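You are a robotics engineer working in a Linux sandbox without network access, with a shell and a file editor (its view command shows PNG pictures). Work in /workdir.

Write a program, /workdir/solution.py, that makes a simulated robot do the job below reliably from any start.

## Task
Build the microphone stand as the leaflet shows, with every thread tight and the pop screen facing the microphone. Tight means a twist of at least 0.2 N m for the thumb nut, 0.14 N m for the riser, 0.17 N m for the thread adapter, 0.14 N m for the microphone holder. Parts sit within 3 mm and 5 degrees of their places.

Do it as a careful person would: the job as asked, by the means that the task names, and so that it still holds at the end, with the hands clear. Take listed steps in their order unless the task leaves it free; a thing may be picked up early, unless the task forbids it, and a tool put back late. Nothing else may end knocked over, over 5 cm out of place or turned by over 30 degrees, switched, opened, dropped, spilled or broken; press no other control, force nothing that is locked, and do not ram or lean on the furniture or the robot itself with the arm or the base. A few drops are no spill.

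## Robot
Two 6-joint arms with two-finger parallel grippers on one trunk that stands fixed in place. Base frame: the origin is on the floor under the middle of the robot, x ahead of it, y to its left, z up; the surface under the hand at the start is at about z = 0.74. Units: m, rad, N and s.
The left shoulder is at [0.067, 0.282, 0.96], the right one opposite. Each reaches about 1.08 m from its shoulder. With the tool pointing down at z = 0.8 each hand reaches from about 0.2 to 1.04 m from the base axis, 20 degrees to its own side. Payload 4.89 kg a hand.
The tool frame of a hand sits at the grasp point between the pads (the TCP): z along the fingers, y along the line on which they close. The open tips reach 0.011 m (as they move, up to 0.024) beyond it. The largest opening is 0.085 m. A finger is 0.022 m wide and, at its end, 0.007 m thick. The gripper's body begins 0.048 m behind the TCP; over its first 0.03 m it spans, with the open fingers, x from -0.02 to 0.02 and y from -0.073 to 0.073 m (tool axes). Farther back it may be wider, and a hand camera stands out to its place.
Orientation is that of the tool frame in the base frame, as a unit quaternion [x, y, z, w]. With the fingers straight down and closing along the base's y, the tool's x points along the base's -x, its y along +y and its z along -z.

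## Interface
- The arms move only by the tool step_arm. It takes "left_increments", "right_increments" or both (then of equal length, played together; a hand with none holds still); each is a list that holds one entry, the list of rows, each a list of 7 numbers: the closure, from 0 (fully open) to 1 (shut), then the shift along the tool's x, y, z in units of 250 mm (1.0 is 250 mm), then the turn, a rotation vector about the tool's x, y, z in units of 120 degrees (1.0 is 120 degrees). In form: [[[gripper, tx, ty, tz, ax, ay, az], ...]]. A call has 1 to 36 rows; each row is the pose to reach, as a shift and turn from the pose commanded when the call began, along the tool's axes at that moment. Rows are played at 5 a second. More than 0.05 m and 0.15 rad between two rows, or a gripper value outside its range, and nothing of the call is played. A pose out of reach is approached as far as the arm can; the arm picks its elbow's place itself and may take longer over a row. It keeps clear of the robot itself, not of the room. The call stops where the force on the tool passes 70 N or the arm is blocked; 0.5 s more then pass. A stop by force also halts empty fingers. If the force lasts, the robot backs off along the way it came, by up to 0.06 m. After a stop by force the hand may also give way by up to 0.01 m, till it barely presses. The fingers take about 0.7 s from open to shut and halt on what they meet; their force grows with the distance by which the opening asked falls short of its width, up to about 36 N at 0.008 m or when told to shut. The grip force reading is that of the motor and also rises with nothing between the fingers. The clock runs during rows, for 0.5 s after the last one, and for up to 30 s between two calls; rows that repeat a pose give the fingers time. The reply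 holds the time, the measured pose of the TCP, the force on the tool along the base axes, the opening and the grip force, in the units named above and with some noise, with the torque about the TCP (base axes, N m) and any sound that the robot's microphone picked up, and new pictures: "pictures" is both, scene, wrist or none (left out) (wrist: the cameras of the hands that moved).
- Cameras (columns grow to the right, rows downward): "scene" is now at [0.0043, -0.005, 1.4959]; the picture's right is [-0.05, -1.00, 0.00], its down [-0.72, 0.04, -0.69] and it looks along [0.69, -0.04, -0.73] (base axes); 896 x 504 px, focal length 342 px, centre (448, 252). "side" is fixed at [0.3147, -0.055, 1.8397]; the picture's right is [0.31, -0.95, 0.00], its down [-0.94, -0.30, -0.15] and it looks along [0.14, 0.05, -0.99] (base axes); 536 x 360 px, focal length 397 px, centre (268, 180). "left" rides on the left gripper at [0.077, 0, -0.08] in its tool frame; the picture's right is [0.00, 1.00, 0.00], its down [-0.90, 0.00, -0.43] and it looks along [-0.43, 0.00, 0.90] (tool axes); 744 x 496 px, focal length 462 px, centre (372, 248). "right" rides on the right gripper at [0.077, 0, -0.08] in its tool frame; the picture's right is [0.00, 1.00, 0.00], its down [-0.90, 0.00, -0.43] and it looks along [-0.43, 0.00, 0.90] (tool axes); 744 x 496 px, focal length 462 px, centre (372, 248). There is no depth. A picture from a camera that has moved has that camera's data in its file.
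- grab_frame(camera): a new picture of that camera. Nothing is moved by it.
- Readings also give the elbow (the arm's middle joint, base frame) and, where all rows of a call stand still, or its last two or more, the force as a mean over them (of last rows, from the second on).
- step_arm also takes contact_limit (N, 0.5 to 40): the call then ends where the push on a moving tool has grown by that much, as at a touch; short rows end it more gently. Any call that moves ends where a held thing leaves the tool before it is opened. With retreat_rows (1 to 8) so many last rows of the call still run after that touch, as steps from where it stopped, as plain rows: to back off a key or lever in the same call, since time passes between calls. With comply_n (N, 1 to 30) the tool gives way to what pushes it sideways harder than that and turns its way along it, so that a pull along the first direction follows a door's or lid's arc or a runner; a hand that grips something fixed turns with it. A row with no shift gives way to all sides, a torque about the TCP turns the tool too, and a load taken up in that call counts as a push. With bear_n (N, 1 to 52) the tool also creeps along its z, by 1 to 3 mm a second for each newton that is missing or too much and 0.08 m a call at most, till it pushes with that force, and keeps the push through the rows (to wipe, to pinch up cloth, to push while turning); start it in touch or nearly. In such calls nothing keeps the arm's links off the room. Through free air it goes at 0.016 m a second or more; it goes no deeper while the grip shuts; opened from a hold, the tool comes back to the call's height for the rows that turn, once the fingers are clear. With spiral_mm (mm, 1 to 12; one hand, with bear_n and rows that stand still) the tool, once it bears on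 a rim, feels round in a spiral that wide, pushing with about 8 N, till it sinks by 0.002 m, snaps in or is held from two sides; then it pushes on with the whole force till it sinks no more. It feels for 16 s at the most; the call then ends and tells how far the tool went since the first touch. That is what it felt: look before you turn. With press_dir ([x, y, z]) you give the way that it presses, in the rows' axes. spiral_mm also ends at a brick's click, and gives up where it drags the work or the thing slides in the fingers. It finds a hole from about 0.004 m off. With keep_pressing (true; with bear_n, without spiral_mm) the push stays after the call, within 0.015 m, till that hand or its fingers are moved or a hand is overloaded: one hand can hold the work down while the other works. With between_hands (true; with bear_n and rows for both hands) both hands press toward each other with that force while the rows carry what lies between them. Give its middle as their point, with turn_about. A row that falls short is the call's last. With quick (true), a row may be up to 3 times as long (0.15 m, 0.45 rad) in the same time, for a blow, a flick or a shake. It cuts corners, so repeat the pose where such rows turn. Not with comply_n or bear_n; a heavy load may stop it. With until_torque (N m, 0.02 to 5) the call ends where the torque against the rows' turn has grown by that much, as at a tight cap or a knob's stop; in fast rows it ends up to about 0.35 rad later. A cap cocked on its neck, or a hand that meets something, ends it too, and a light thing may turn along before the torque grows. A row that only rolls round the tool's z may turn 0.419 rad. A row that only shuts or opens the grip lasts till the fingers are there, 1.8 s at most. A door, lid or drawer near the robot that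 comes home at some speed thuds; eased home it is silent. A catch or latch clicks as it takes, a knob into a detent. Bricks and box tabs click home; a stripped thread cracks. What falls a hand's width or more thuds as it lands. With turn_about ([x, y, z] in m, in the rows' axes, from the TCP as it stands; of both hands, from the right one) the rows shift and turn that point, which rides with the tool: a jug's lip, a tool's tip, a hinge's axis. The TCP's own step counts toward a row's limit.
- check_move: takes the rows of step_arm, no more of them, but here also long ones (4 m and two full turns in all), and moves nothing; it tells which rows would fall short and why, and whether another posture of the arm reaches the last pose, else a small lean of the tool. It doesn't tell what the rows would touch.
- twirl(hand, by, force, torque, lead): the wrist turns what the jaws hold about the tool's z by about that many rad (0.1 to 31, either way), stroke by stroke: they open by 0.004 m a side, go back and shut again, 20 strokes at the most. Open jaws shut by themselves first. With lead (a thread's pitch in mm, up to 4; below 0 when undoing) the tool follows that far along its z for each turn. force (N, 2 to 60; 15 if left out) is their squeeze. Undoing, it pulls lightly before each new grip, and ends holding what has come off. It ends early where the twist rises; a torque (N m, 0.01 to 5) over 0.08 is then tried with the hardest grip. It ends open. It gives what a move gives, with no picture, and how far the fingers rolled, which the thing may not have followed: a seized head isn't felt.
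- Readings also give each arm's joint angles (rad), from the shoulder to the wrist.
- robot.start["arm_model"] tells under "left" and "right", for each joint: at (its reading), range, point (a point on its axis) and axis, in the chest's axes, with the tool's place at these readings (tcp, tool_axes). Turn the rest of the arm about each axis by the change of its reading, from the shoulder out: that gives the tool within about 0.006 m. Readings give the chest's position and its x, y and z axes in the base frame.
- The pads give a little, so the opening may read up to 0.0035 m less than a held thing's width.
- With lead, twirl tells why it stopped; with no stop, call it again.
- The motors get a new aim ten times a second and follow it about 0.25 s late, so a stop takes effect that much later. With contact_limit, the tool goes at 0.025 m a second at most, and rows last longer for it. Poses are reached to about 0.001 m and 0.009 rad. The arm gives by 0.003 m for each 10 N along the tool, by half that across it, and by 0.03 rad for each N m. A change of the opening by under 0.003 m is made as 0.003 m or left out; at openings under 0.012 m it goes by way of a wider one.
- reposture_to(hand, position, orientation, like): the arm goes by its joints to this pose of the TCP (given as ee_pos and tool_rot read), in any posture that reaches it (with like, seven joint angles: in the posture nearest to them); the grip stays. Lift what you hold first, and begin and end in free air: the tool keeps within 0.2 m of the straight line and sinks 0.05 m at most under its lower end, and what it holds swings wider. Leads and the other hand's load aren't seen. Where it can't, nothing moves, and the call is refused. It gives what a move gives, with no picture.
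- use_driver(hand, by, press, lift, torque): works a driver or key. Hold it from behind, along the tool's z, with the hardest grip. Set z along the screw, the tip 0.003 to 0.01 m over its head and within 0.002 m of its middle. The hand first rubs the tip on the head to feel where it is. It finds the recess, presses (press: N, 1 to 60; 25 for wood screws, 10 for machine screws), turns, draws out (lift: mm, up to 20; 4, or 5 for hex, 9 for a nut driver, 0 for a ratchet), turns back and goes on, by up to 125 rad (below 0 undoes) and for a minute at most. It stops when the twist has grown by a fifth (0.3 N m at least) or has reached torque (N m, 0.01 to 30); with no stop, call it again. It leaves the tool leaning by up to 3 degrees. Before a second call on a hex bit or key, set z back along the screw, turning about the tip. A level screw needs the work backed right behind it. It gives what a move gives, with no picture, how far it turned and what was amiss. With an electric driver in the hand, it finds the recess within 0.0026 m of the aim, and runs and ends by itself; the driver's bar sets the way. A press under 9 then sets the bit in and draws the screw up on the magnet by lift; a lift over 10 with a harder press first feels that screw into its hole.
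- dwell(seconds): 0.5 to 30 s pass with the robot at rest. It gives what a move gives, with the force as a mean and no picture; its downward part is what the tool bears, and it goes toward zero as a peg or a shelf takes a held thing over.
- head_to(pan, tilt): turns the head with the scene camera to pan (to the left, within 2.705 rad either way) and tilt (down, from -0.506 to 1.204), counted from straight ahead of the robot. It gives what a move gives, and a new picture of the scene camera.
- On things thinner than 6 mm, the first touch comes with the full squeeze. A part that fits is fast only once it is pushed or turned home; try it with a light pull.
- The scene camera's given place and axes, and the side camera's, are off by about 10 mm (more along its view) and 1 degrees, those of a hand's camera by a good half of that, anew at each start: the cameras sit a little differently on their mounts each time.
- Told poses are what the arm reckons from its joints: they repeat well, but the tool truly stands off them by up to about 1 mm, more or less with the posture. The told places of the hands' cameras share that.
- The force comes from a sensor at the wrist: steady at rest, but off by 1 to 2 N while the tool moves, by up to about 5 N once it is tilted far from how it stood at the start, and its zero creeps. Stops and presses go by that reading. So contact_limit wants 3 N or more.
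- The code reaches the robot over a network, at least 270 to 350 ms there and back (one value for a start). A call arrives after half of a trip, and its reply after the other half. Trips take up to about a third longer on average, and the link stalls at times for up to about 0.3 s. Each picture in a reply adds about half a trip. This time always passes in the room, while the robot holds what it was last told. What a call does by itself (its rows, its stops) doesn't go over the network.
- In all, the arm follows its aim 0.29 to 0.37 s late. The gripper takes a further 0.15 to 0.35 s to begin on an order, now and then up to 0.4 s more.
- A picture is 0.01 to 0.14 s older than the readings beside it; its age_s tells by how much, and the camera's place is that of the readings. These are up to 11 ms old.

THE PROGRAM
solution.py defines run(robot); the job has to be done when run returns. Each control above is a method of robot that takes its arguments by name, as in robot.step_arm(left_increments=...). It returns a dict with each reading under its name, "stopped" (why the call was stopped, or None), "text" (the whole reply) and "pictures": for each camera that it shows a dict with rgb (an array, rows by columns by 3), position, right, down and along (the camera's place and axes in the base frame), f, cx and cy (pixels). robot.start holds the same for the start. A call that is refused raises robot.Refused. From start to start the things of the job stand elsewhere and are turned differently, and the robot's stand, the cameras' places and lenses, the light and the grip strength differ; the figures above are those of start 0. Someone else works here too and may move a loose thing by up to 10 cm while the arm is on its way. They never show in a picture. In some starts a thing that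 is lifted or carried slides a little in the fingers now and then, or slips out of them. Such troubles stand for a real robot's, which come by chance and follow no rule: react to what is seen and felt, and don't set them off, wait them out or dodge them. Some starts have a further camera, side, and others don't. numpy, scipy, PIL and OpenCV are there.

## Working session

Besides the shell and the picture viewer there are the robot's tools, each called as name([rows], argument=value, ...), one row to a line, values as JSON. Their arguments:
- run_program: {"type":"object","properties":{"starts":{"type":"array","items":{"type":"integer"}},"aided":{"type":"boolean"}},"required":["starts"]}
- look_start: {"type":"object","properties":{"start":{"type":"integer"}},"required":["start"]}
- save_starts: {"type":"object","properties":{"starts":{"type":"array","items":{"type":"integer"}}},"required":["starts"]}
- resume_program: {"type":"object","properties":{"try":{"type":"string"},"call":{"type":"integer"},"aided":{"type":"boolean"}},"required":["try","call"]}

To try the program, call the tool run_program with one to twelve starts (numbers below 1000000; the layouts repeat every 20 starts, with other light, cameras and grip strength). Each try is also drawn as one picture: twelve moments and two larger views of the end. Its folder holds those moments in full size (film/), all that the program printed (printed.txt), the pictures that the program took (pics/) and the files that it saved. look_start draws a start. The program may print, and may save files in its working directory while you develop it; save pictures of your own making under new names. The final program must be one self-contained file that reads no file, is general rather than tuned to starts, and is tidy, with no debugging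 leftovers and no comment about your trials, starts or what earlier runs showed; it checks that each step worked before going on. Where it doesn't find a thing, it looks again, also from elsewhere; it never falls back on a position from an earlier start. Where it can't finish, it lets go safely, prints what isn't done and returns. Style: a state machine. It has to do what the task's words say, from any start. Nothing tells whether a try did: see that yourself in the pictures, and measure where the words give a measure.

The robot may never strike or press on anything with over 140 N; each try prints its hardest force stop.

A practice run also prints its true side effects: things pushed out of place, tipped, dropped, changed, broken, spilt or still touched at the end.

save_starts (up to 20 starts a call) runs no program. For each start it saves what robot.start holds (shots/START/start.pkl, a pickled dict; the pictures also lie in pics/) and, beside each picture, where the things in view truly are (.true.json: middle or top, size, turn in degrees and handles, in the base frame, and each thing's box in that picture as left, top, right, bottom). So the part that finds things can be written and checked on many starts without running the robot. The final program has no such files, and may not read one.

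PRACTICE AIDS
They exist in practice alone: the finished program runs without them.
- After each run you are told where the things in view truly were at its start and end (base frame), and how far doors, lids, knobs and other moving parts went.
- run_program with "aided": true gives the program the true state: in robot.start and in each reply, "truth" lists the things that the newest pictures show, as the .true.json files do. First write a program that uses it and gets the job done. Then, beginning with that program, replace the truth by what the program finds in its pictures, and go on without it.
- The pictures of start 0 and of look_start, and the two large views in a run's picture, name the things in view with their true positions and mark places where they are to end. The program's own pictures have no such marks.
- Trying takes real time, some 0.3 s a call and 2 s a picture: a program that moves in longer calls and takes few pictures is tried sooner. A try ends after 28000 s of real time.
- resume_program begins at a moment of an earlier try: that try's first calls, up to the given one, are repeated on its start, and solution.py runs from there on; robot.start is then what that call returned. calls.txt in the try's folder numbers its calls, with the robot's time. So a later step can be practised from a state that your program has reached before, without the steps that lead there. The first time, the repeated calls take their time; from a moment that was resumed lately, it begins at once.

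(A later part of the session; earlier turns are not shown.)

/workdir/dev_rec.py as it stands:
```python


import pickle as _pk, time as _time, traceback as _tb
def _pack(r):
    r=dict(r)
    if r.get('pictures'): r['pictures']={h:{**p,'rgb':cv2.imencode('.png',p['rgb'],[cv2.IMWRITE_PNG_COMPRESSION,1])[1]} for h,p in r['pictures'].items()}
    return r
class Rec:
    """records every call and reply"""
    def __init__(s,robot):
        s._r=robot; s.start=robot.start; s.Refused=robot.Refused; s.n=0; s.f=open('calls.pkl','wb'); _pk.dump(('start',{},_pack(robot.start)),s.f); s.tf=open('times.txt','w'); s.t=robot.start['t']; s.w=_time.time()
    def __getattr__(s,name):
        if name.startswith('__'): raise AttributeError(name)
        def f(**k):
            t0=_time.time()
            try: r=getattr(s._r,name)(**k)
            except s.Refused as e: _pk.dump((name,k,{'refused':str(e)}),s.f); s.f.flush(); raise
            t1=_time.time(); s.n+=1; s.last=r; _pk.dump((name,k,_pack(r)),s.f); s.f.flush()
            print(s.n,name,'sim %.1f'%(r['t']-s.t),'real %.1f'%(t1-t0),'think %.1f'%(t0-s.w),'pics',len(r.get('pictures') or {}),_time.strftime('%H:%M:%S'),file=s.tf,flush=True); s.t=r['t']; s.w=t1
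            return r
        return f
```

```bash
cd /workdir && wc -l src/*.py dev_log.py dev_rec.py && cat src/a_geometry.py src/b_parts.py src/b_tool.py
```

```text
   288 src/a_geometry.py
   160 src/b_parts.py
    60 src/b_tool.py
   228 src/c_vision.py
   160 src/d_finding.py
   206 src/d_parts.py
   201 src/e_arms.py
   445 src/f_plans.py
   375 src/g_job.py
    53 dev_log.py
    21 dev_rec.py
  2197 total
"""Builds the microphone stand of the leaflet with a two-armed robot.

The hand cameras are calibrated on the stand base, every part is found by fitting its shape to the
pictures, and each leaflet step runs through the states find, pick, (stand up), mount and verify.
Lengths are in metres, except in the part drawings and gripper outlines, which are in millimetres.
"""
from collections import Counter
from dataclasses import dataclass, field
from enum import Enum, auto
from functools import cached_property
from itertools import chain, islice, product

import cv2
import numpy as np
from scipy.spatial import KDTree
from scipy.spatial.transform import Rotation

# ------------------------------------------------------------------------------------------------
# Geometry
# ------------------------------------------------------------------------------------------------

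MM = 1e-3
DEG = np.pi / 180
EX, EY, UP = np.eye(3)
TOOL_DOWN = np.diag([-1.0, 1.0, -1.0])


def norm(v):
    return np.sqrt(np.einsum("...i,...i", v, v))


def unit(v):
    return v / np.maximum(norm(v), 1e-12)[..., None]


def wrap(angle, period=2 * np.pi):
    return (angle + period / 2) % period - period / 2


def angle_between(a, b):
    return np.arctan2(norm(np.cross(a, b)), np.dot(a, b))


def heading(v):
    return np.arctan2(v[1], v[0])


def level(azimuth):
    return np.array([np.cos(azimuth), np.sin(azimuth), 0.0])


def turn(vector):
    """Rotation matrix of a rotation vector."""
    return cv2.Rodrigues(np.array(vector, float))[0]


def turn_vector(matrix):
    return Rotation.from_matrix(matrix).as_rotvec()


def swing(a, b):
    """The smallest rotation that takes direction a to direction b."""
    axis = np.cross(a, b)
    if norm(axis) < 1e-9:
        axis = np.cross(a, EX if abs(a[0]) < 0.9 else EY)
    return turn(unit(axis) * angle_between(a, b))


class Pose:
    """A rigid frame: origin p and axes in the columns of R."""

    def __init__(self, p=(0, 0, 0), R=np.eye(3)):
        self.p, self.R = np.array(p, float), np.array(R, float)

    def __matmul__(self, other):
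        return Pose(self.R @ other.p + self.p, self.R @ other.R)

    @property
    def z(self):
        return self.R[:, 2]

    @property
    def tilt(self):
        return angle_between(self.z, UP)

    def inverse(self):
        return Pose(-self.R.T @ self.p, self.R.T)

    def to_world(self, points):
        return np.asarray(points) @ self.R.T + self.p

    def to_local(self, points):
        return (np.asarray(points) - self.p) @ self.R

    def shifted(self, offset):
        return Pose(self.p + offset, self.R)

    def turned(self, rotation, about):
        return Pose(rotation @ (self.p - about) + about, rotation @ self.R)


def circle(radius, centre=(0, 0), start=0.0, stop=2 * np.pi, count=24):
    angles = np.linspace(start, stop, count, endpoint=stop - start < 2 * np.pi)
    return np.c_[np.cos(angles), np.sin(angles)] * radius + centre


def square(side, centre=(0, 0)):
    return np.array([(1, 1), (-1, 1), (-1, -1), (1, -1)]) * side / 2 + centre


# ------------------------------------------------------------------------------------------------
# Shapes: solids with the edges that a camera sees of them
# ------------------------------------------------------------------------------------------------

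def fill(image, pixels, convex=False):
    corners = np.round(np.clip(pixels, -4000, 4000) * 8).astype(np.int32)
    cv2.fillPoly(image, [cv2.convexHull(corners) if convex else corners], 1, shift=3)


class Stencil:
    """Tells which points of a plane lie inside an outline with holes."""

    CELL = 0.1 * MM

    def __init__(self, outline, holes=()):
        self.low = outline.min(0) - 3 * self.CELL
        width, height = ((outline.max(0) - self.low) / self.CELL).astype(int) + 4
        image = np.zeros((height, width), np.uint8)
        for value, loop in [(1, outline)] + [(0, hole) for hole in holes]:
            cv2.fillPoly(image, [np.round((loop - self.low) / self.CELL).astype(np.int32)], value)
        self.image = cv2.erode(image, np.ones((5, 5), np.uint8)) > 0

    def inside(self, a, b):
        column = np.clip(((a - self.low[0]) / self.CELL + 0.5).astype(int), 0, self.image.shape[1] - 1)
        row = np.clip(((b - self.low[1]) / self.CELL + 0.5).astype(int), 0, self.image.shape[0] - 1)
        return self.image[row, column]


def outward_normals(loop):
    """Normals of the sides of a counter-clockwise polygon."""
    along = unit(np.roll(loop, -1, 0) - loop)
    return np.c_[along[:, 1], -along[:, 0]]


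class Lathe:
    """A body of revolution; its (radius, height) profile runs counter-clockwise."""

    def __init__(self, profile, frame=Pose()):
        self.profile, self.frame = np.array(profile, float) * MM, frame
        self.normals = outward_normals(self.profile)
        self.stencil = Stencil(np.where(self.profile[:, :1] > 0, self.profile, self.profile - [MM, 0]))
        self.rings = np.array([np.c_[circle(radius), np.full(24, height)] for radius, height in self.profile])

    def paint(self, image, project):
        rings = project(self.frame.to_world(self.rings))
        for i in np.flatnonzero(self.normals[:, 0] > 0.1):
            fill(image, np.concatenate([rings[i], rings[(i + 1) % len(rings)]]), convex=True)

    def inside(self, points):
        return self.stencil.inside(np.hypot(points[..., 0], points[..., 1]), points[..., 2])

    def creases(self, spacing):
        """Rows of point, tangent and the normals of the two faces that meet there."""
        rows = []
        for i, (radius, height) in enumerate(self.profile):
            if radius > 0:
                ring = np.pad(circle(1.0, count=max(12, int(2 * np.pi * radius / spacing))), ((0, 0), (0, 1)))
                faces = [ring * n[0] + UP * n[1] for n in (self.normals[i - 1], self.normals[i])]
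                rows.append(np.stack([ring * radius + UP * height, np.cross(UP, ring), *faces], 1))
        return np.concatenate(rows)

    def sides(self, spacing):
        """Rows of radius, height and normal along the outer walls."""
        rows = []
        for a, b, normal in zip(self.profile, np.roll(self.profile, -1, 0), self.normals):
            if normal[0] > 0.1 and a[0] + b[0] > 0:
                count = int(norm(b - a) / spacing + 0.5)
                rows += [[*(a + (b - a) * (k + 0.5) / count), *normal] for k in range(count)]
        return np.array(rows).reshape(-1, 4)

    def skin(self, spacing):
        points = []
        for a, b in zip(self.profile, np.roll(self.profile, -1, 0)):
            for radius, height in np.linspace(a, b, int(norm(b - a) / spacing) + 1, endpoint=False):
                ring = circle(radius, count=int(2 * np.pi * radius / spacing) + 1)
                points.append(np.c_[ring, np.full(len(ring), height)])
        return np.concatenate(points)


class Prism:
    """A counter-clockwise outline with holes, drawn out between two heights."""

    def __init__(self, outline, bottom, top, holes=(), frame=Pose()):
        self.loops = [np.array(outline) * MM] + [np.array(hole)[::-1] * MM for hole in holes]
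        self.bottom, self.top, self.frame = bottom * MM, top * MM, frame
        self.stencil = Stencil(self.loops[0], self.loops[1:])

    def paint(self, image, project):
        for height in np.linspace(self.bottom, self.top, 3):
            fill(image, project(self.frame.to_world(np.c_[self.loops[0], np.full(len(self.loops[0]), height)])))

    def inside(self, points):
        within = (points[..., 2] > self.bottom + 0.2 * MM) & (points[..., 2] < self.top - 0.2 * MM)
        return within & self.stencil.inside(points[..., 0], points[..., 1])

    def creases(self, spacing):
        rows = []
        for loop in self.loops:
            normals = np.pad(outward_normals(loop), ((0, 0), (0, 1)))
            corners = np.pad(loop, ((0, 0), (0, 1)))
            for i, (a, b) in enumerate(zip(corners, np.roll(corners, -1, 0))):
                count = max(1, int(norm(b - a) / spacing))
                for k in range(count):
                    point = a + (b - a) * (k + 0.5) / count
                    rows.append([point + UP * self.top, unit(b - a), normals[i], UP])
                    rows.append([point + UP * self.bottom, unit(b - a), normals[i], -UP])
                if normals[i - 1] @ normals[i] < 0.5:
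                    heights = np.arange(self.bottom + spacing, self.top - spacing / 2, spacing)
                    rows += [[a + UP * height, UP, normals[i - 1], normals[i]] for height in heights]
        return np.array(rows)

    def sides(self, spacing):
        return np.zeros((0, 4))

    def skin(self, spacing):
        low, high = self.loops[0].min(0), self.loops[0].max(0)
        x, y = np.meshgrid(*[np.arange(a + spacing / 2, b, spacing) for a, b in zip(low, high)])
        face = np.stack([x, y, np.full_like(x, self.top)], -1)[self.stencil.inside(x, y)]
        return np.concatenate([face, self.creases(spacing)[:, 0]])


class Shape:
    """A rigid union of solids. Its origin is the middle of its underside, and its z points up."""

    def __init__(self, *solids, spacing=1.5 * MM):
        self.solids = solids
        self.round = all(isinstance(s, Lathe) and not s.frame.p.any() for s in solids)
        self.walls = [solid.sides(spacing) for solid in solids]
        creases = []
        for solid in solids:
            rows = solid.creases(spacing) @ solid.frame.R.T
            rows[:, 0] += solid.frame.p
            creases.append(rows)
        self.creases = np.concatenate(creases)
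        self.skin = np.concatenate([s.frame.to_world(s.skin(2.5 * spacing)) for s in solids])
        self.height = self.skin[:, 2].max()
        self.radius = norm(self.skin[:, :2]).max()
        self.middle = UP * self.height / 2
        self.reach = norm(self.skin - self.middle).max()

    def inside(self, points):
        return np.any([solid.inside(solid.frame.to_local(points)) for solid in self.solids], 0)

    def hides(self, points, eye):
        """Which of the points this shape hides from the eye; all in the shape's own frame."""
        rays = unit(eye - points)
        closest = np.einsum("ij,ij->i", self.middle - points, rays)
        miss = norm(points + rays * closest[:, None] - self.middle)
        near = np.flatnonzero((miss < self.reach) & (closest > -self.reach))
        hidden = np.zeros(len(points), bool)
        if len(near):
            half = np.sqrt(self.reach ** 2 - miss[near] ** 2)
            first, last = np.maximum(closest[near] - half, 0.5 * MM), closest[near] + half
            steps = first[:, None] + np.maximum(last - first, 0)[:, None] * np.linspace(0, 1, 36) ** 1.5
            hidden[near] = self.inside(points[near, None] + rays[near, None] * steps[..., None]).any(1)
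        return hidden

    def edges(self, eye):
        """Points, tangents and weights of the edges that face the eye, hidden ones included."""
        point, tangent, first, second = self.creases.transpose(1, 0, 2)
        sight = unit(eye - point)
        facing = np.stack([np.einsum("ij,ij->i", sight, n) for n in (first, second)]) > 0
        bend = np.einsum("ij,ij->i", first, second)
        weight = np.where(facing[0] != facing[1], 1.0, (0.2 * (bend < 0.3) + 0.2 * (bend < 0.75)) * facing[0])
        parts = [(point[weight > 0], tangent[weight > 0], weight[weight > 0])]
        for solid, wall in zip(self.solids, self.walls):
            local = solid.frame.to_local(eye)
            radius, height, outward, upward = wall.T
            cosine = (radius - upward * (local[2] - height) / outward) / max(norm(local[:2]), 1e-9)
            seen = np.abs(cosine) < 1
            for sign in (-1, 1):
                angle = heading(local) + sign * np.arccos(cosine[seen])
                ring = np.c_[np.cos(angle), np.sin(angle), np.zeros_like(angle)]
                rim = ring * radius[seen, None] + UP * height[seen, None]
                along = UP * outward[seen, None] - ring * upward[seen, None]
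                parts.append((solid.frame.to_world(rim), along @ solid.frame.R.T, np.ones(len(rim))))
        return [np.concatenate(column) for column in zip(*parts)]


# ------------------------------------------------------------------------------------------------
# The kit, drawn in millimetres
# ------------------------------------------------------------------------------------------------

STUD_ANGLES = np.array([-30, 90, 210]) * DEG
STUDS = [level(angle) * 54 for angle in STUD_ANGLES]
SOCKET = np.array([0, -60, 0])
TRAY_HEIGHT = 9 * MM
POST_HEIGHT = 16 * MM
BASE_HEIGHT = 20 * MM
ON_EDGE = turn(EX * np.pi / 2)


def at(x, y, z=0):
    return Pose(np.array([x, y, z]) * MM)


def rectangle(x0, x1, y0, y1):
    return np.array([(x1, y1), (x0, y1), (x0, y0), (x1, y0)])


def ring_shape(outer, inner, height, chamfer, lead):
    return Shape(Lathe([(inner + lead, 0), (outer - chamfer, 0), (outer, chamfer), (outer, height - chamfer),
                        (outer - chamfer, height), (inner + lead, height), (inner, height - lead), (inner, lead)]))


def socket():
    return Prism(square(18.8, SOCKET[:2]), 19, 36, [square(7.9, SOCKET[:2])])


def base_shape():
    disc = Lathe([(0, 2), (77.9, 2), (77.9, 16), (74, 19.9), (0, 19.9)])
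    studs = [Lathe([(0, 19), (3.9, 19), (3.9, 61.6), (2.7, 62.8), (0, 62.8)], at(*stud)) for stud in STUDS]
    return Shape(disc, *studs, socket(), spacing=2 * MM)


def plate_shape():
    arm, hub = 12.1, 22.1
    root = np.arcsin(arm / hub)
    rim = []
    for angle, stud in zip(STUD_ANGLES, STUDS):
        rim.append(circle(arm, stud[:2], angle - np.pi / 2, angle + np.pi / 2, 16))
        rim.append(circle(hub, (0, 0), angle + root, angle + 120 * DEG - root, 8))
    boss = Lathe([(0, 5), (12.9, 5), (12.9, 19.2), (11.9, 20.2), (3.9, 20.2), (3.9, 26.9), (2.7, 28.1), (0, 28.1)])
    return Shape(Prism(np.concatenate(rim), 0, 6, [circle(4.5, stud[:2], count=20) for stud in STUDS]), boss)


def pop_screen_shape():
    rod = Lathe([(0, 17), (2.9, 17), (2.9, 59.5), (5.8, 59.5), (6.8, 60.5), (6.8, 94), (5.8, 95), (2.9, 95),
                 (2.9, 165), (0, 165)])
    disc = Lathe([(0, -1), (30.5, -1), (30.5, -3), (33, -3), (33.9, -2.1), (33.9, 2.1), (33, 3), (30.5, 3), (30.5, 1),
                  (0, 1)], Pose(UP * 198 * MM, ON_EDGE))
    return Shape(Prism(square(7.4), 0, 18), rod, disc, spacing=1.8 * MM)


def peg(x, y, radius, height):
    return Lathe([(0, 8), (radius, 8), (radius, 8.4 + height), (radius - 0.6, 9 + height), (0, 9 + height)], at(x, y))


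def post(x, y):
    return Lathe([(0, 8), (8, 8), (8, 16), (3.4, 16), (3.4, 19.4), (2.8, 20), (0, 20)], at(x, y))


def washer_tray_shape():
    pegs = [peg(x, y, 3.2, 6) for x in (-105, -50, 5) for y in (-95, -40, 90)]
    posts = [post(x, 25) for x in (-105, -50, 5)] + [post(*(level(a * DEG)[:2] * 54 + [70, 0])) for a in (0, 120, 240)]
    return Shape(Prism(rectangle(-135, 135, -130, 130), 0, 9), *pegs, *posts, spacing=2 * MM)


def collar_tray_shape():
    pegs = [peg(-95, -70, 3.8, 7), peg(-95, 70, 3.8, 7), peg(-20, 70, 6.7, 6), post(-95, 0)]
    cup = Lathe([(12.8, 8), (18.8, 8), (18.8, 24), (17.8, 25), (12.8, 25)], at(-20, 0))
    block = Prism(square(18.3, (85, 30)), 8, 26.2, [square(8, (85, 30))])
    return Shape(Prism(rectangle(-135, 135, -110, 110), 0, 9), *pegs, cup, block, spacing=2 * MM)


SHAPES = {
    "base": base_shape(),
    "socket": Shape(socket()),
    "bush": ring_shape(11, 4.4, 12.1, 1.3, 1.3),
    "plate": plate_shape(),
    "washer": ring_shape(12, 4.4, 4, 0.5, 0.5),
    "nut": Shape(Lathe([(4.1, 0), (8.3, 0), (8.3, 4.6), (13.1, 4.6), (13.6, 5.1), (13.6, 14.5), (13.1, 15), (4.1, 15)])),
    "riser": Shape(Lathe([(4, 0), (11, 0), (11, 7), (11.3, 8), (11.3, 30), (11, 31), (11, 37.8), (4.6, 37.8),
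                          (4.6, 50.6), (3.2, 52), (0, 52), (0, 12), (4, 12)])),
    "collar": ring_shape(14.9, 5.2, 5.2, 0.8, 1),
    "adapter": Shape(Lathe([(4.8, 0), (10.5, 0), (11.2, 0.7), (11.2, 17), (10.2, 18), (7.8, 18), (7.8, 23.8), (6.5, 25.1),
                            (0, 25.1), (0, 12), (4.8, 12)])),
    "holder": Shape(Lathe([(8, 0), (12.3, 0), (12.3, 8.3), (16, 14), (16, 36.8), (13.6, 36.8), (12.4, 35.6),
                           (12.4, 13.7), (0, 13.7), (0, 10), (8, 10)])),
    "microphone": Shape(Lathe([(0, 0), (11.8, 0), (11.8, 54), (17, 67.6), (17, 89.8), (13.6, 96.2), (0, 99)]),
                        spacing=2 * MM),
    "windscreen": Shape(Lathe([(17, 0), (23.8, 0), (24.8, 1), (24.8, 29.3), (20.7, 37), (12.6, 42.5), (0, 44), (0, 29),
                               (17, 29)]), spacing=2 * MM),
    "pop screen": pop_screen_shape(),
    "washer tray": washer_tray_shape(),
    "collar tray": collar_tray_shape(),
    "leaflet": Shape(Prism(rectangle(0, 297, -210, 210), -4, 0, frame=Pose(UP * 4 * MM, turn(-EY * 61 * DEG))),
                     Prism(rectangle(5, 150, -210, 210), 0, 4), spacing=5 * MM),
}


@dataclass(frozen=True)
class Part:
    """How a kind of part looks and is handled, in millimetres."""

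    tone: str
    width: float  # between the fingers
    band: tuple  # the heights between which it has that width
    tips: tuple  # heights of the finger tips for a grip from above, best first
    reversible: bool = False
    torque: float = 0.0  # N m to which its thread is tightened
    squeeze: float = 8  # how far the opening asked falls short of its width
    symmetry: int = 24  # how many of its turns about the upright are tried; all are alike


PARTS = {
    "bush": Part("red", 22, (1.3, 10.8), (3, 5, 7), reversible=True),
    "plate": Part("grey", 26, (7, 19), (8, 11, 14), symmetry=3),
    "washer": Part("grey", 24, (0.5, 3.5), (-1.5, 0.8), reversible=True),
    "nut": Part("brass", 27, (5, 14.5), (4, 6.5, 9), torque=0.3),
    "riser": Part("grey", 22.6, (8, 30), (14, 19, 24), torque=0.22),
    "collar": Part("blue", 30, (0.8, 4.4), (-1.5, 0.8), reversible=True),
    "adapter": Part("brass", 22.4, (1, 17), (4, 7, 10), torque=0.26),
    "holder": Part("grey", 32, (14, 36.8), (15, 20, 26), torque=0.22),
    "microphone": Part("grey", 34, (67.6, 89.8), (66, 72, 78)),
    "windscreen": Part("blue", 50, (1, 29), (12, 16, 20), squeeze=5),
    "pop screen": Part("grey", 6.5, (164, 232), (210, 198), symmetry=2),
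}
THREAD_LEAD = 1.25 * MM


@dataclass(frozen=True, eq=False)
class Step:
    """One part of the leaflet's steps, in millimetres."""

    kind: str
    seat: np.ndarray  # where its underside ends up, in the frame of the base
    entry: float  # how far above its seat it meets what it goes on


def on_studs(kind, height, entry):
    return [Step(kind, stud + UP * height, entry) for stud in STUDS]


STEPS = [
    *on_studs("bush", 20, 43),
    Step("plate", UP * 32, 31),
    *on_studs("bush", 38, 25),
    *on_studs("washer", 50, 13),
    *on_studs("nut", 54, 7.5),
    Step("riser", UP * 52, 4.9),
    Step("collar", UP * 90, 14),
    Step("adapter", UP * 95, 4.8),
    Step("holder", UP * 113, 4.8),
    Step("microphone", UP * 127.3, 23),
    Step("windscreen", UP * 197, 29),
    Step("pop screen", SOCKET + UP * 20, 16),
]


# ------------------------------------------------------------------------------------------------
# The gripper's outline
# ------------------------------------------------------------------------------------------------

FULL_OPENING = 85.2 * MM
CAMERA_IN_TOOL = Pose([0.077, 0, -0.08], turn(-EY * 25.46 * DEG) @ turn(UP * 90 * DEG))


def tip_reach(gap):
    """How far the finger tips reach beyond the TCP at this opening."""
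    return np.sqrt((57.5 * MM) ** 2 - (gap / 2 - 5.7 * MM) ** 2) - 33 * MM


def gripper_boxes(gap):
    """Low and high corners, in the tool frame, of boxes that enclose the hand; the pads come first."""
    half, tip = gap / 2 / MM, tip_reach(gap) / MM
    finger = [((-6.5, half, tip - 10), (6.5, half + 7.5, tip)),
              ((-11, half, tip - 38), (11, half + 7.5, tip - 1.5)),
              ((-9, half + 5, tip - 40), (9, half + 17, tip - 11)),
              ((-21, half, tip - 62), (21, half + 34, tip - 36))]
    boxes = []
    for low, high in finger:
        boxes += [(low, high), ((low[0], -high[1], low[2]), (high[0], -low[1], high[2]))]
    span = 66 + half / 4
    boxes += [((-12, -half - 47, -60), (12, half + 47, -38)), ((-24, -span, -100), (24, span, -46)),
              ((-58, -43, -150), (45, 43, -78)), ((40, -26, -128), (108, 26, -66))]
    return np.array(boxes) * MM


def box_corners(boxes):
    return np.stack([boxes[:, picks, (0, 1, 2)] for picks in product((0, 1), repeat=3)], 1)


def box_distances(boxes, points):
    """For each box, the signed distance to the nearest of the points."""
    along = np.ascontiguousarray(points.T)
    excess = np.maximum(boxes[:, 0, :, None] - along, along - boxes[:, 1, :, None])
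    outside = np.sqrt((np.maximum(excess, 0) ** 2).sum(1))
    return (outside + np.minimum(excess.max(1), 0)).min(1, initial=np.inf)


def segment_distance(a, b, points):
    share = np.clip((points - a) @ (b - a) / ((b - a) @ (b - a)), 0, 1)
    return norm(points - a - share[:, None] * (b - a)).min(initial=np.inf)


def pads_shape():
    """The ends of the open fingers, in the tool frame."""
    tip, half = tip_reach(FULL_OPENING) / MM, FULL_OPENING / 2 / MM
    face = np.concatenate([[(11, tip - 13)], circle(4.85, (6.15, tip - 4.85), 0, np.pi / 2, 5),
                           circle(4.85, (-6.15, tip - 4.85), np.pi / 2, np.pi, 5), [(-11, tip - 13)]])
    shape = Shape(*[Prism(face, *sorted(side * np.array([half + 0.1, half + 6.6])), frame=Pose(R=ON_EDGE))
                    for side in (-1, 1)], spacing=MM)
    shape.creases = shape.creases[shape.creases[:, 0, 2] > (tip - 11) * MM]
    return shape


SHAPES["pads"] = pads_shape()
```

```bash
cd /workdir && cat src/e_arms.py
```

```text
# ------------------------------------------------------------------------------------------------
# The arms
# ------------------------------------------------------------------------------------------------

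ROLL_LIMIT = 2.85
FIRST_TURN = 2.9  # by which a thread is started before the fingers let go of it


class Trouble(Exception):
    """A move or a step didn't go as planned."""


class Linkage:
    """Where an arm's links are for a pose of its tool, with the elbow up and the wrist above the hand."""

    def __init__(self, model, chest, side):
        points = np.array(model["point"]) + chest
        self.side, self.shoulder = side, points[0]
        across = np.array(model["axis"][1])
        self.upper = norm(np.cross(points[3] - points[1], across))
        self.fore = norm(np.cross(points[4] - points[3], across))
        self.offset = abs((points[5] - points[0]) @ across)
        self.wrist = norm(points[5] - points[4])
        self.neck = abs((points[6] - points[5]) @ model["axis"][5])
        self.hand = abs((np.array(model["tcp"]) + chest - points[5]) @ model["axis"][6])

    def wrist_axes(self, position, pointing):
        """The wrist's centre, the elbow's axis and the direction from which the hand's roll is counted."""
        centre = position - pointing * self.hand
        out = centre - self.shoulder
        azimuth = heading(out) + self.side * np.arcsin(self.offset / max(norm(out[:2]), self.offset))
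        across = level(azimuth + np.pi / 2)
        return centre, across, unit(np.cross(pointing, across))

    def roll(self, tool):
        zero = self.wrist_axes(tool.p, tool.z)[2]
        return np.arctan2(np.cross(zero, -tool.R[:, 0]) @ tool.z, zero @ -tool.R[:, 0])

    def tool(self, position, pointing, roll):
        x = -turn(pointing * roll) @ self.wrist_axes(position, pointing)[2]
        return Pose(position, np.c_[x, np.cross(pointing, x), pointing])

    def links(self, tool):
        """The arm as capsules (end, end, radius) from the hand up, or None where it can't take the pose."""
        centre, across, zero = self.wrist_axes(tool.p, tool.z)
        outward = across * self.side
        second = centre - zero * self.neck
        first = second + outward * self.wrist
        line = first - self.shoulder - outward * (self.wrist - self.offset)
        span = norm(line)
        if not 0.24 < span < 0.992 * (self.upper + self.fore) or abs(tool.z @ across) > 0.9:
            return None
        along = (span ** 2 + self.upper ** 2 - self.fore ** 2) / (2 * span)
        elbow = self.shoulder + unit(line) * along + np.cross(unit(line), across) * np.sqrt(self.upper ** 2 - along ** 2)
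        return [(tool.p - tool.z * 0.18, centre - tool.z * 0.025, 0.052),
                (centre, second - zero * 0.025, 0.052),
                (second, first + outward * 0.04, 0.056),
                (first, elbow, 0.054),
                (elbow + outward * 0.01, elbow - outward * 0.16, 0.068),
                (elbow - outward * self.offset, self.shoulder - outward * self.offset, 0.066)]

    def hull(self, tool):
        """Points on the surface of the arm and of its open hand."""
        ways = unit(np.array([way for way in product((-1.0, 0, 1), repeat=3) if any(way)]))
        rings = [centre + ways * radius for a, b, radius in self.links(tool)
                 for centre in np.linspace(a, b, 2 + int(norm(b - a) / 0.06))]
        return np.concatenate(rings + [tool.to_world(box_corners(gripper_boxes(FULL_OPENING)).reshape(-1, 3))])

    def between(self, start, goal, shares):
        """Poses on the straight way from start to goal, rolling the way that the wrist allows."""
        rolls = self.roll(start), self.roll(goal)
        return [self.tool(start.p + (goal.p - start.p) * s, unit(start.z + (goal.z - start.z) * s),
                          rolls[0] + (rolls[1] - rolls[0]) * s) for s in shares]

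    def distance(self, start, goal):
        """The shift and the turn on the way from start to goal."""
        poses = self.between(start, goal, np.linspace(0, 1, 5))
        return norm(goal.p - start.p), sum(norm(turn_vector(a.R.T @ b.R)) for a, b in zip(poses, poses[1:]))


class Arm:
    """One arm with its gripper and camera."""

    ROWS_PER_CALL = 34

    def __init__(self, robot, name):
        self.robot, self.name = robot, name
        side = 1 if name == "left" else -1
        self.linkage = Linkage(robot.start["arm_model"][name], np.array(robot.start["chest position"]), side)
        self.park = self.linkage.tool(np.array([0.3, 0.32 * side, 1.2]), -UP, 0.0)
        self.keep_out = np.zeros((0, 3))  # the other arm in its park
        self.camera = Camera()
        self.reply = robot.start
        self.bias = np.zeros(3)  # of the position read, from the one that goes with the pictures
        self.aim = self.pose
        self.opening = self.gap
        self.load = None  # the part held, in the tool frame

    def reading(self, name):
        return self.reply[f"{self.name}_{name}"]

    @property
    def pose(self):
        return Pose(self.reading("ee_pos") - self.bias, Rotation.from_quat(self.reading("tool_rot")).as_matrix())

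    @property
    def gap(self):
        return self.reading("finger_gap")

    def holds(self, kind):
        """Whether the fingers, told to close, have halted on a part of this kind."""
        return self.opening + MM < self.gap and -4.5 < self.gap / MM - PARTS[kind].width < 2

    def call(self, control, **arguments):
        try:
            self.reply = getattr(self.robot, control)(**arguments)
        except self.robot.Refused as refusal:
            raise Trouble(f"the {self.name} arm refused a move: {refusal}") from refusal
        return self.reply["stopped"]

    def play(self, poses, pictures="none", **options):
        """Plays one call of rows; returns why it was stopped, if it was."""
        closure = float(np.clip(1 - self.opening / FULL_OPENING, 0, 1))
        steps = [self.aim.inverse() @ pose for pose in poses]
        rows = [[closure, *(step.p / 0.25).tolist(), *(turn_vector(step.R) / (120 * DEG)).tolist()] for step in steps]
        stopped = self.call("step_arm", pictures=pictures, **{f"{self.name}_increments": [rows]}, **options)
        self.aim = self.pose if stopped else poses[-1]
        if self.load and not self.holds(self.load.kind):
            raise Trouble(f"the {self.load.kind} has slipped out of the fingers")
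        return stopped

    def follow(self, waypoints, pace, repeats, picture=False, **options):
        """Plays eased straight moves whose longest step is pace; returns why they were stopped, if they were."""
        rows = []
        for start, goal in zip([self.aim, *waypoints], waypoints):
            shift, rotation = self.linkage.distance(start, goal)
            count = int(np.ceil(1.3 * max(shift / pace, rotation / 0.13))) + (shift > 2 * MM or rotation > 0.01)
            time = np.arange(1, count + 1) / max(count, 1)
            rows += self.linkage.between(start, goal, time - 0.3 * np.sin(2 * np.pi * time) / (2 * np.pi))
        rows += [waypoints[-1]] * repeats
        stopped = None
        while rows and not stopped:
            turns = np.cumsum([norm(turn_vector(a.R.T @ b.R)) for a, b in zip([self.aim] + rows, rows)])
            count = min(self.ROWS_PER_CALL, int(np.searchsorted(turns, 2.9)))
            batch, rows = rows[:count], rows[count:]
            stopped = self.play(batch, "wrist" if picture and not rows else "none", **options)
        return stopped

    def travel(self, *waypoints, pace=0.044, picture=False):
        """Moves through free air."""
        stopped = self.follow(waypoints, pace, 2 if picture else 1, picture)
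        if stopped:
            raise Trouble(f"the {self.name} arm was stopped: {stopped}")
        miss = self.aim.inverse() @ self.pose
        if norm(miss.p) > 2.5 * MM or norm(turn_vector(miss.R)) > 0.015:
            self.aim = self.pose
            if norm(miss.p) > 15 * MM or norm(turn_vector(miss.R)) > 0.06:
                raise Trouble(f"the {self.name} arm fell short of its goal")

    def feel(self, *waypoints, limit=5.0, pace=4 * MM):
        """Moves slowly; returns whether it stopped at a touch."""
        return bool(self.follow(waypoints, pace, 1, contact_limit=limit))

    def grip(self, opening):
        self.opening = float(np.clip(opening, 0, FULL_OPENING))
        self.play([self.aim] * 3)

    def release(self, play):
        """Lets go of the load, opening this much wider than it is."""
        width, self.load = PARTS[self.load.kind].width * MM, None
        self.grip(width + play)

    def screw(self, axis, angle):
        """Turns the hand clockwise about an upright axis, bearing on it lightly and following a thread."""
        start = self.aim.shifted(-UP * 0.5 * MM)
        angles = np.r_[np.linspace(0, angle, int(angle / 0.12) + 2), angle]
        self.play([start.turned(turn(-UP * a), axis).shifted(-UP * THREAD_LEAD * a / (2 * np.pi)) for a in angles],
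                  until_torque=0.1)

    def is_held_down(self):
        """Tries a light pull."""
        start, height = self.aim, self.pose.p[2]
        self.play([start.shifted(UP * 2 * MM)] * 3)
        rise = self.pose.p[2] - height
        self.play([start])
        return rise < 0.8 * MM

    def twirl(self, torque):
        """Screws on, stroke by stroke; returns whether the torque was reached."""
        stopped = self.call("twirl", hand=self.name, by=20.0, lead=THREAD_LEAD / MM, torque=torque)
        self.aim, self.opening = self.pose, self.gap
        return "torque asked" in (stopped or "")

    def view(self):
        """The picture that came with the last move, or else a new one; the hand must be at rest in free air."""
        if self.name not in (self.reply.get("pictures") or {}):
            self.play([self.aim] * 2, "wrist")
        view = View(self.reply["pictures"][self.name], self.camera, self.gap)
        self.bias, self.aim = self.reading("ee_pos") - view.tool.p, view.tool
        return view
```

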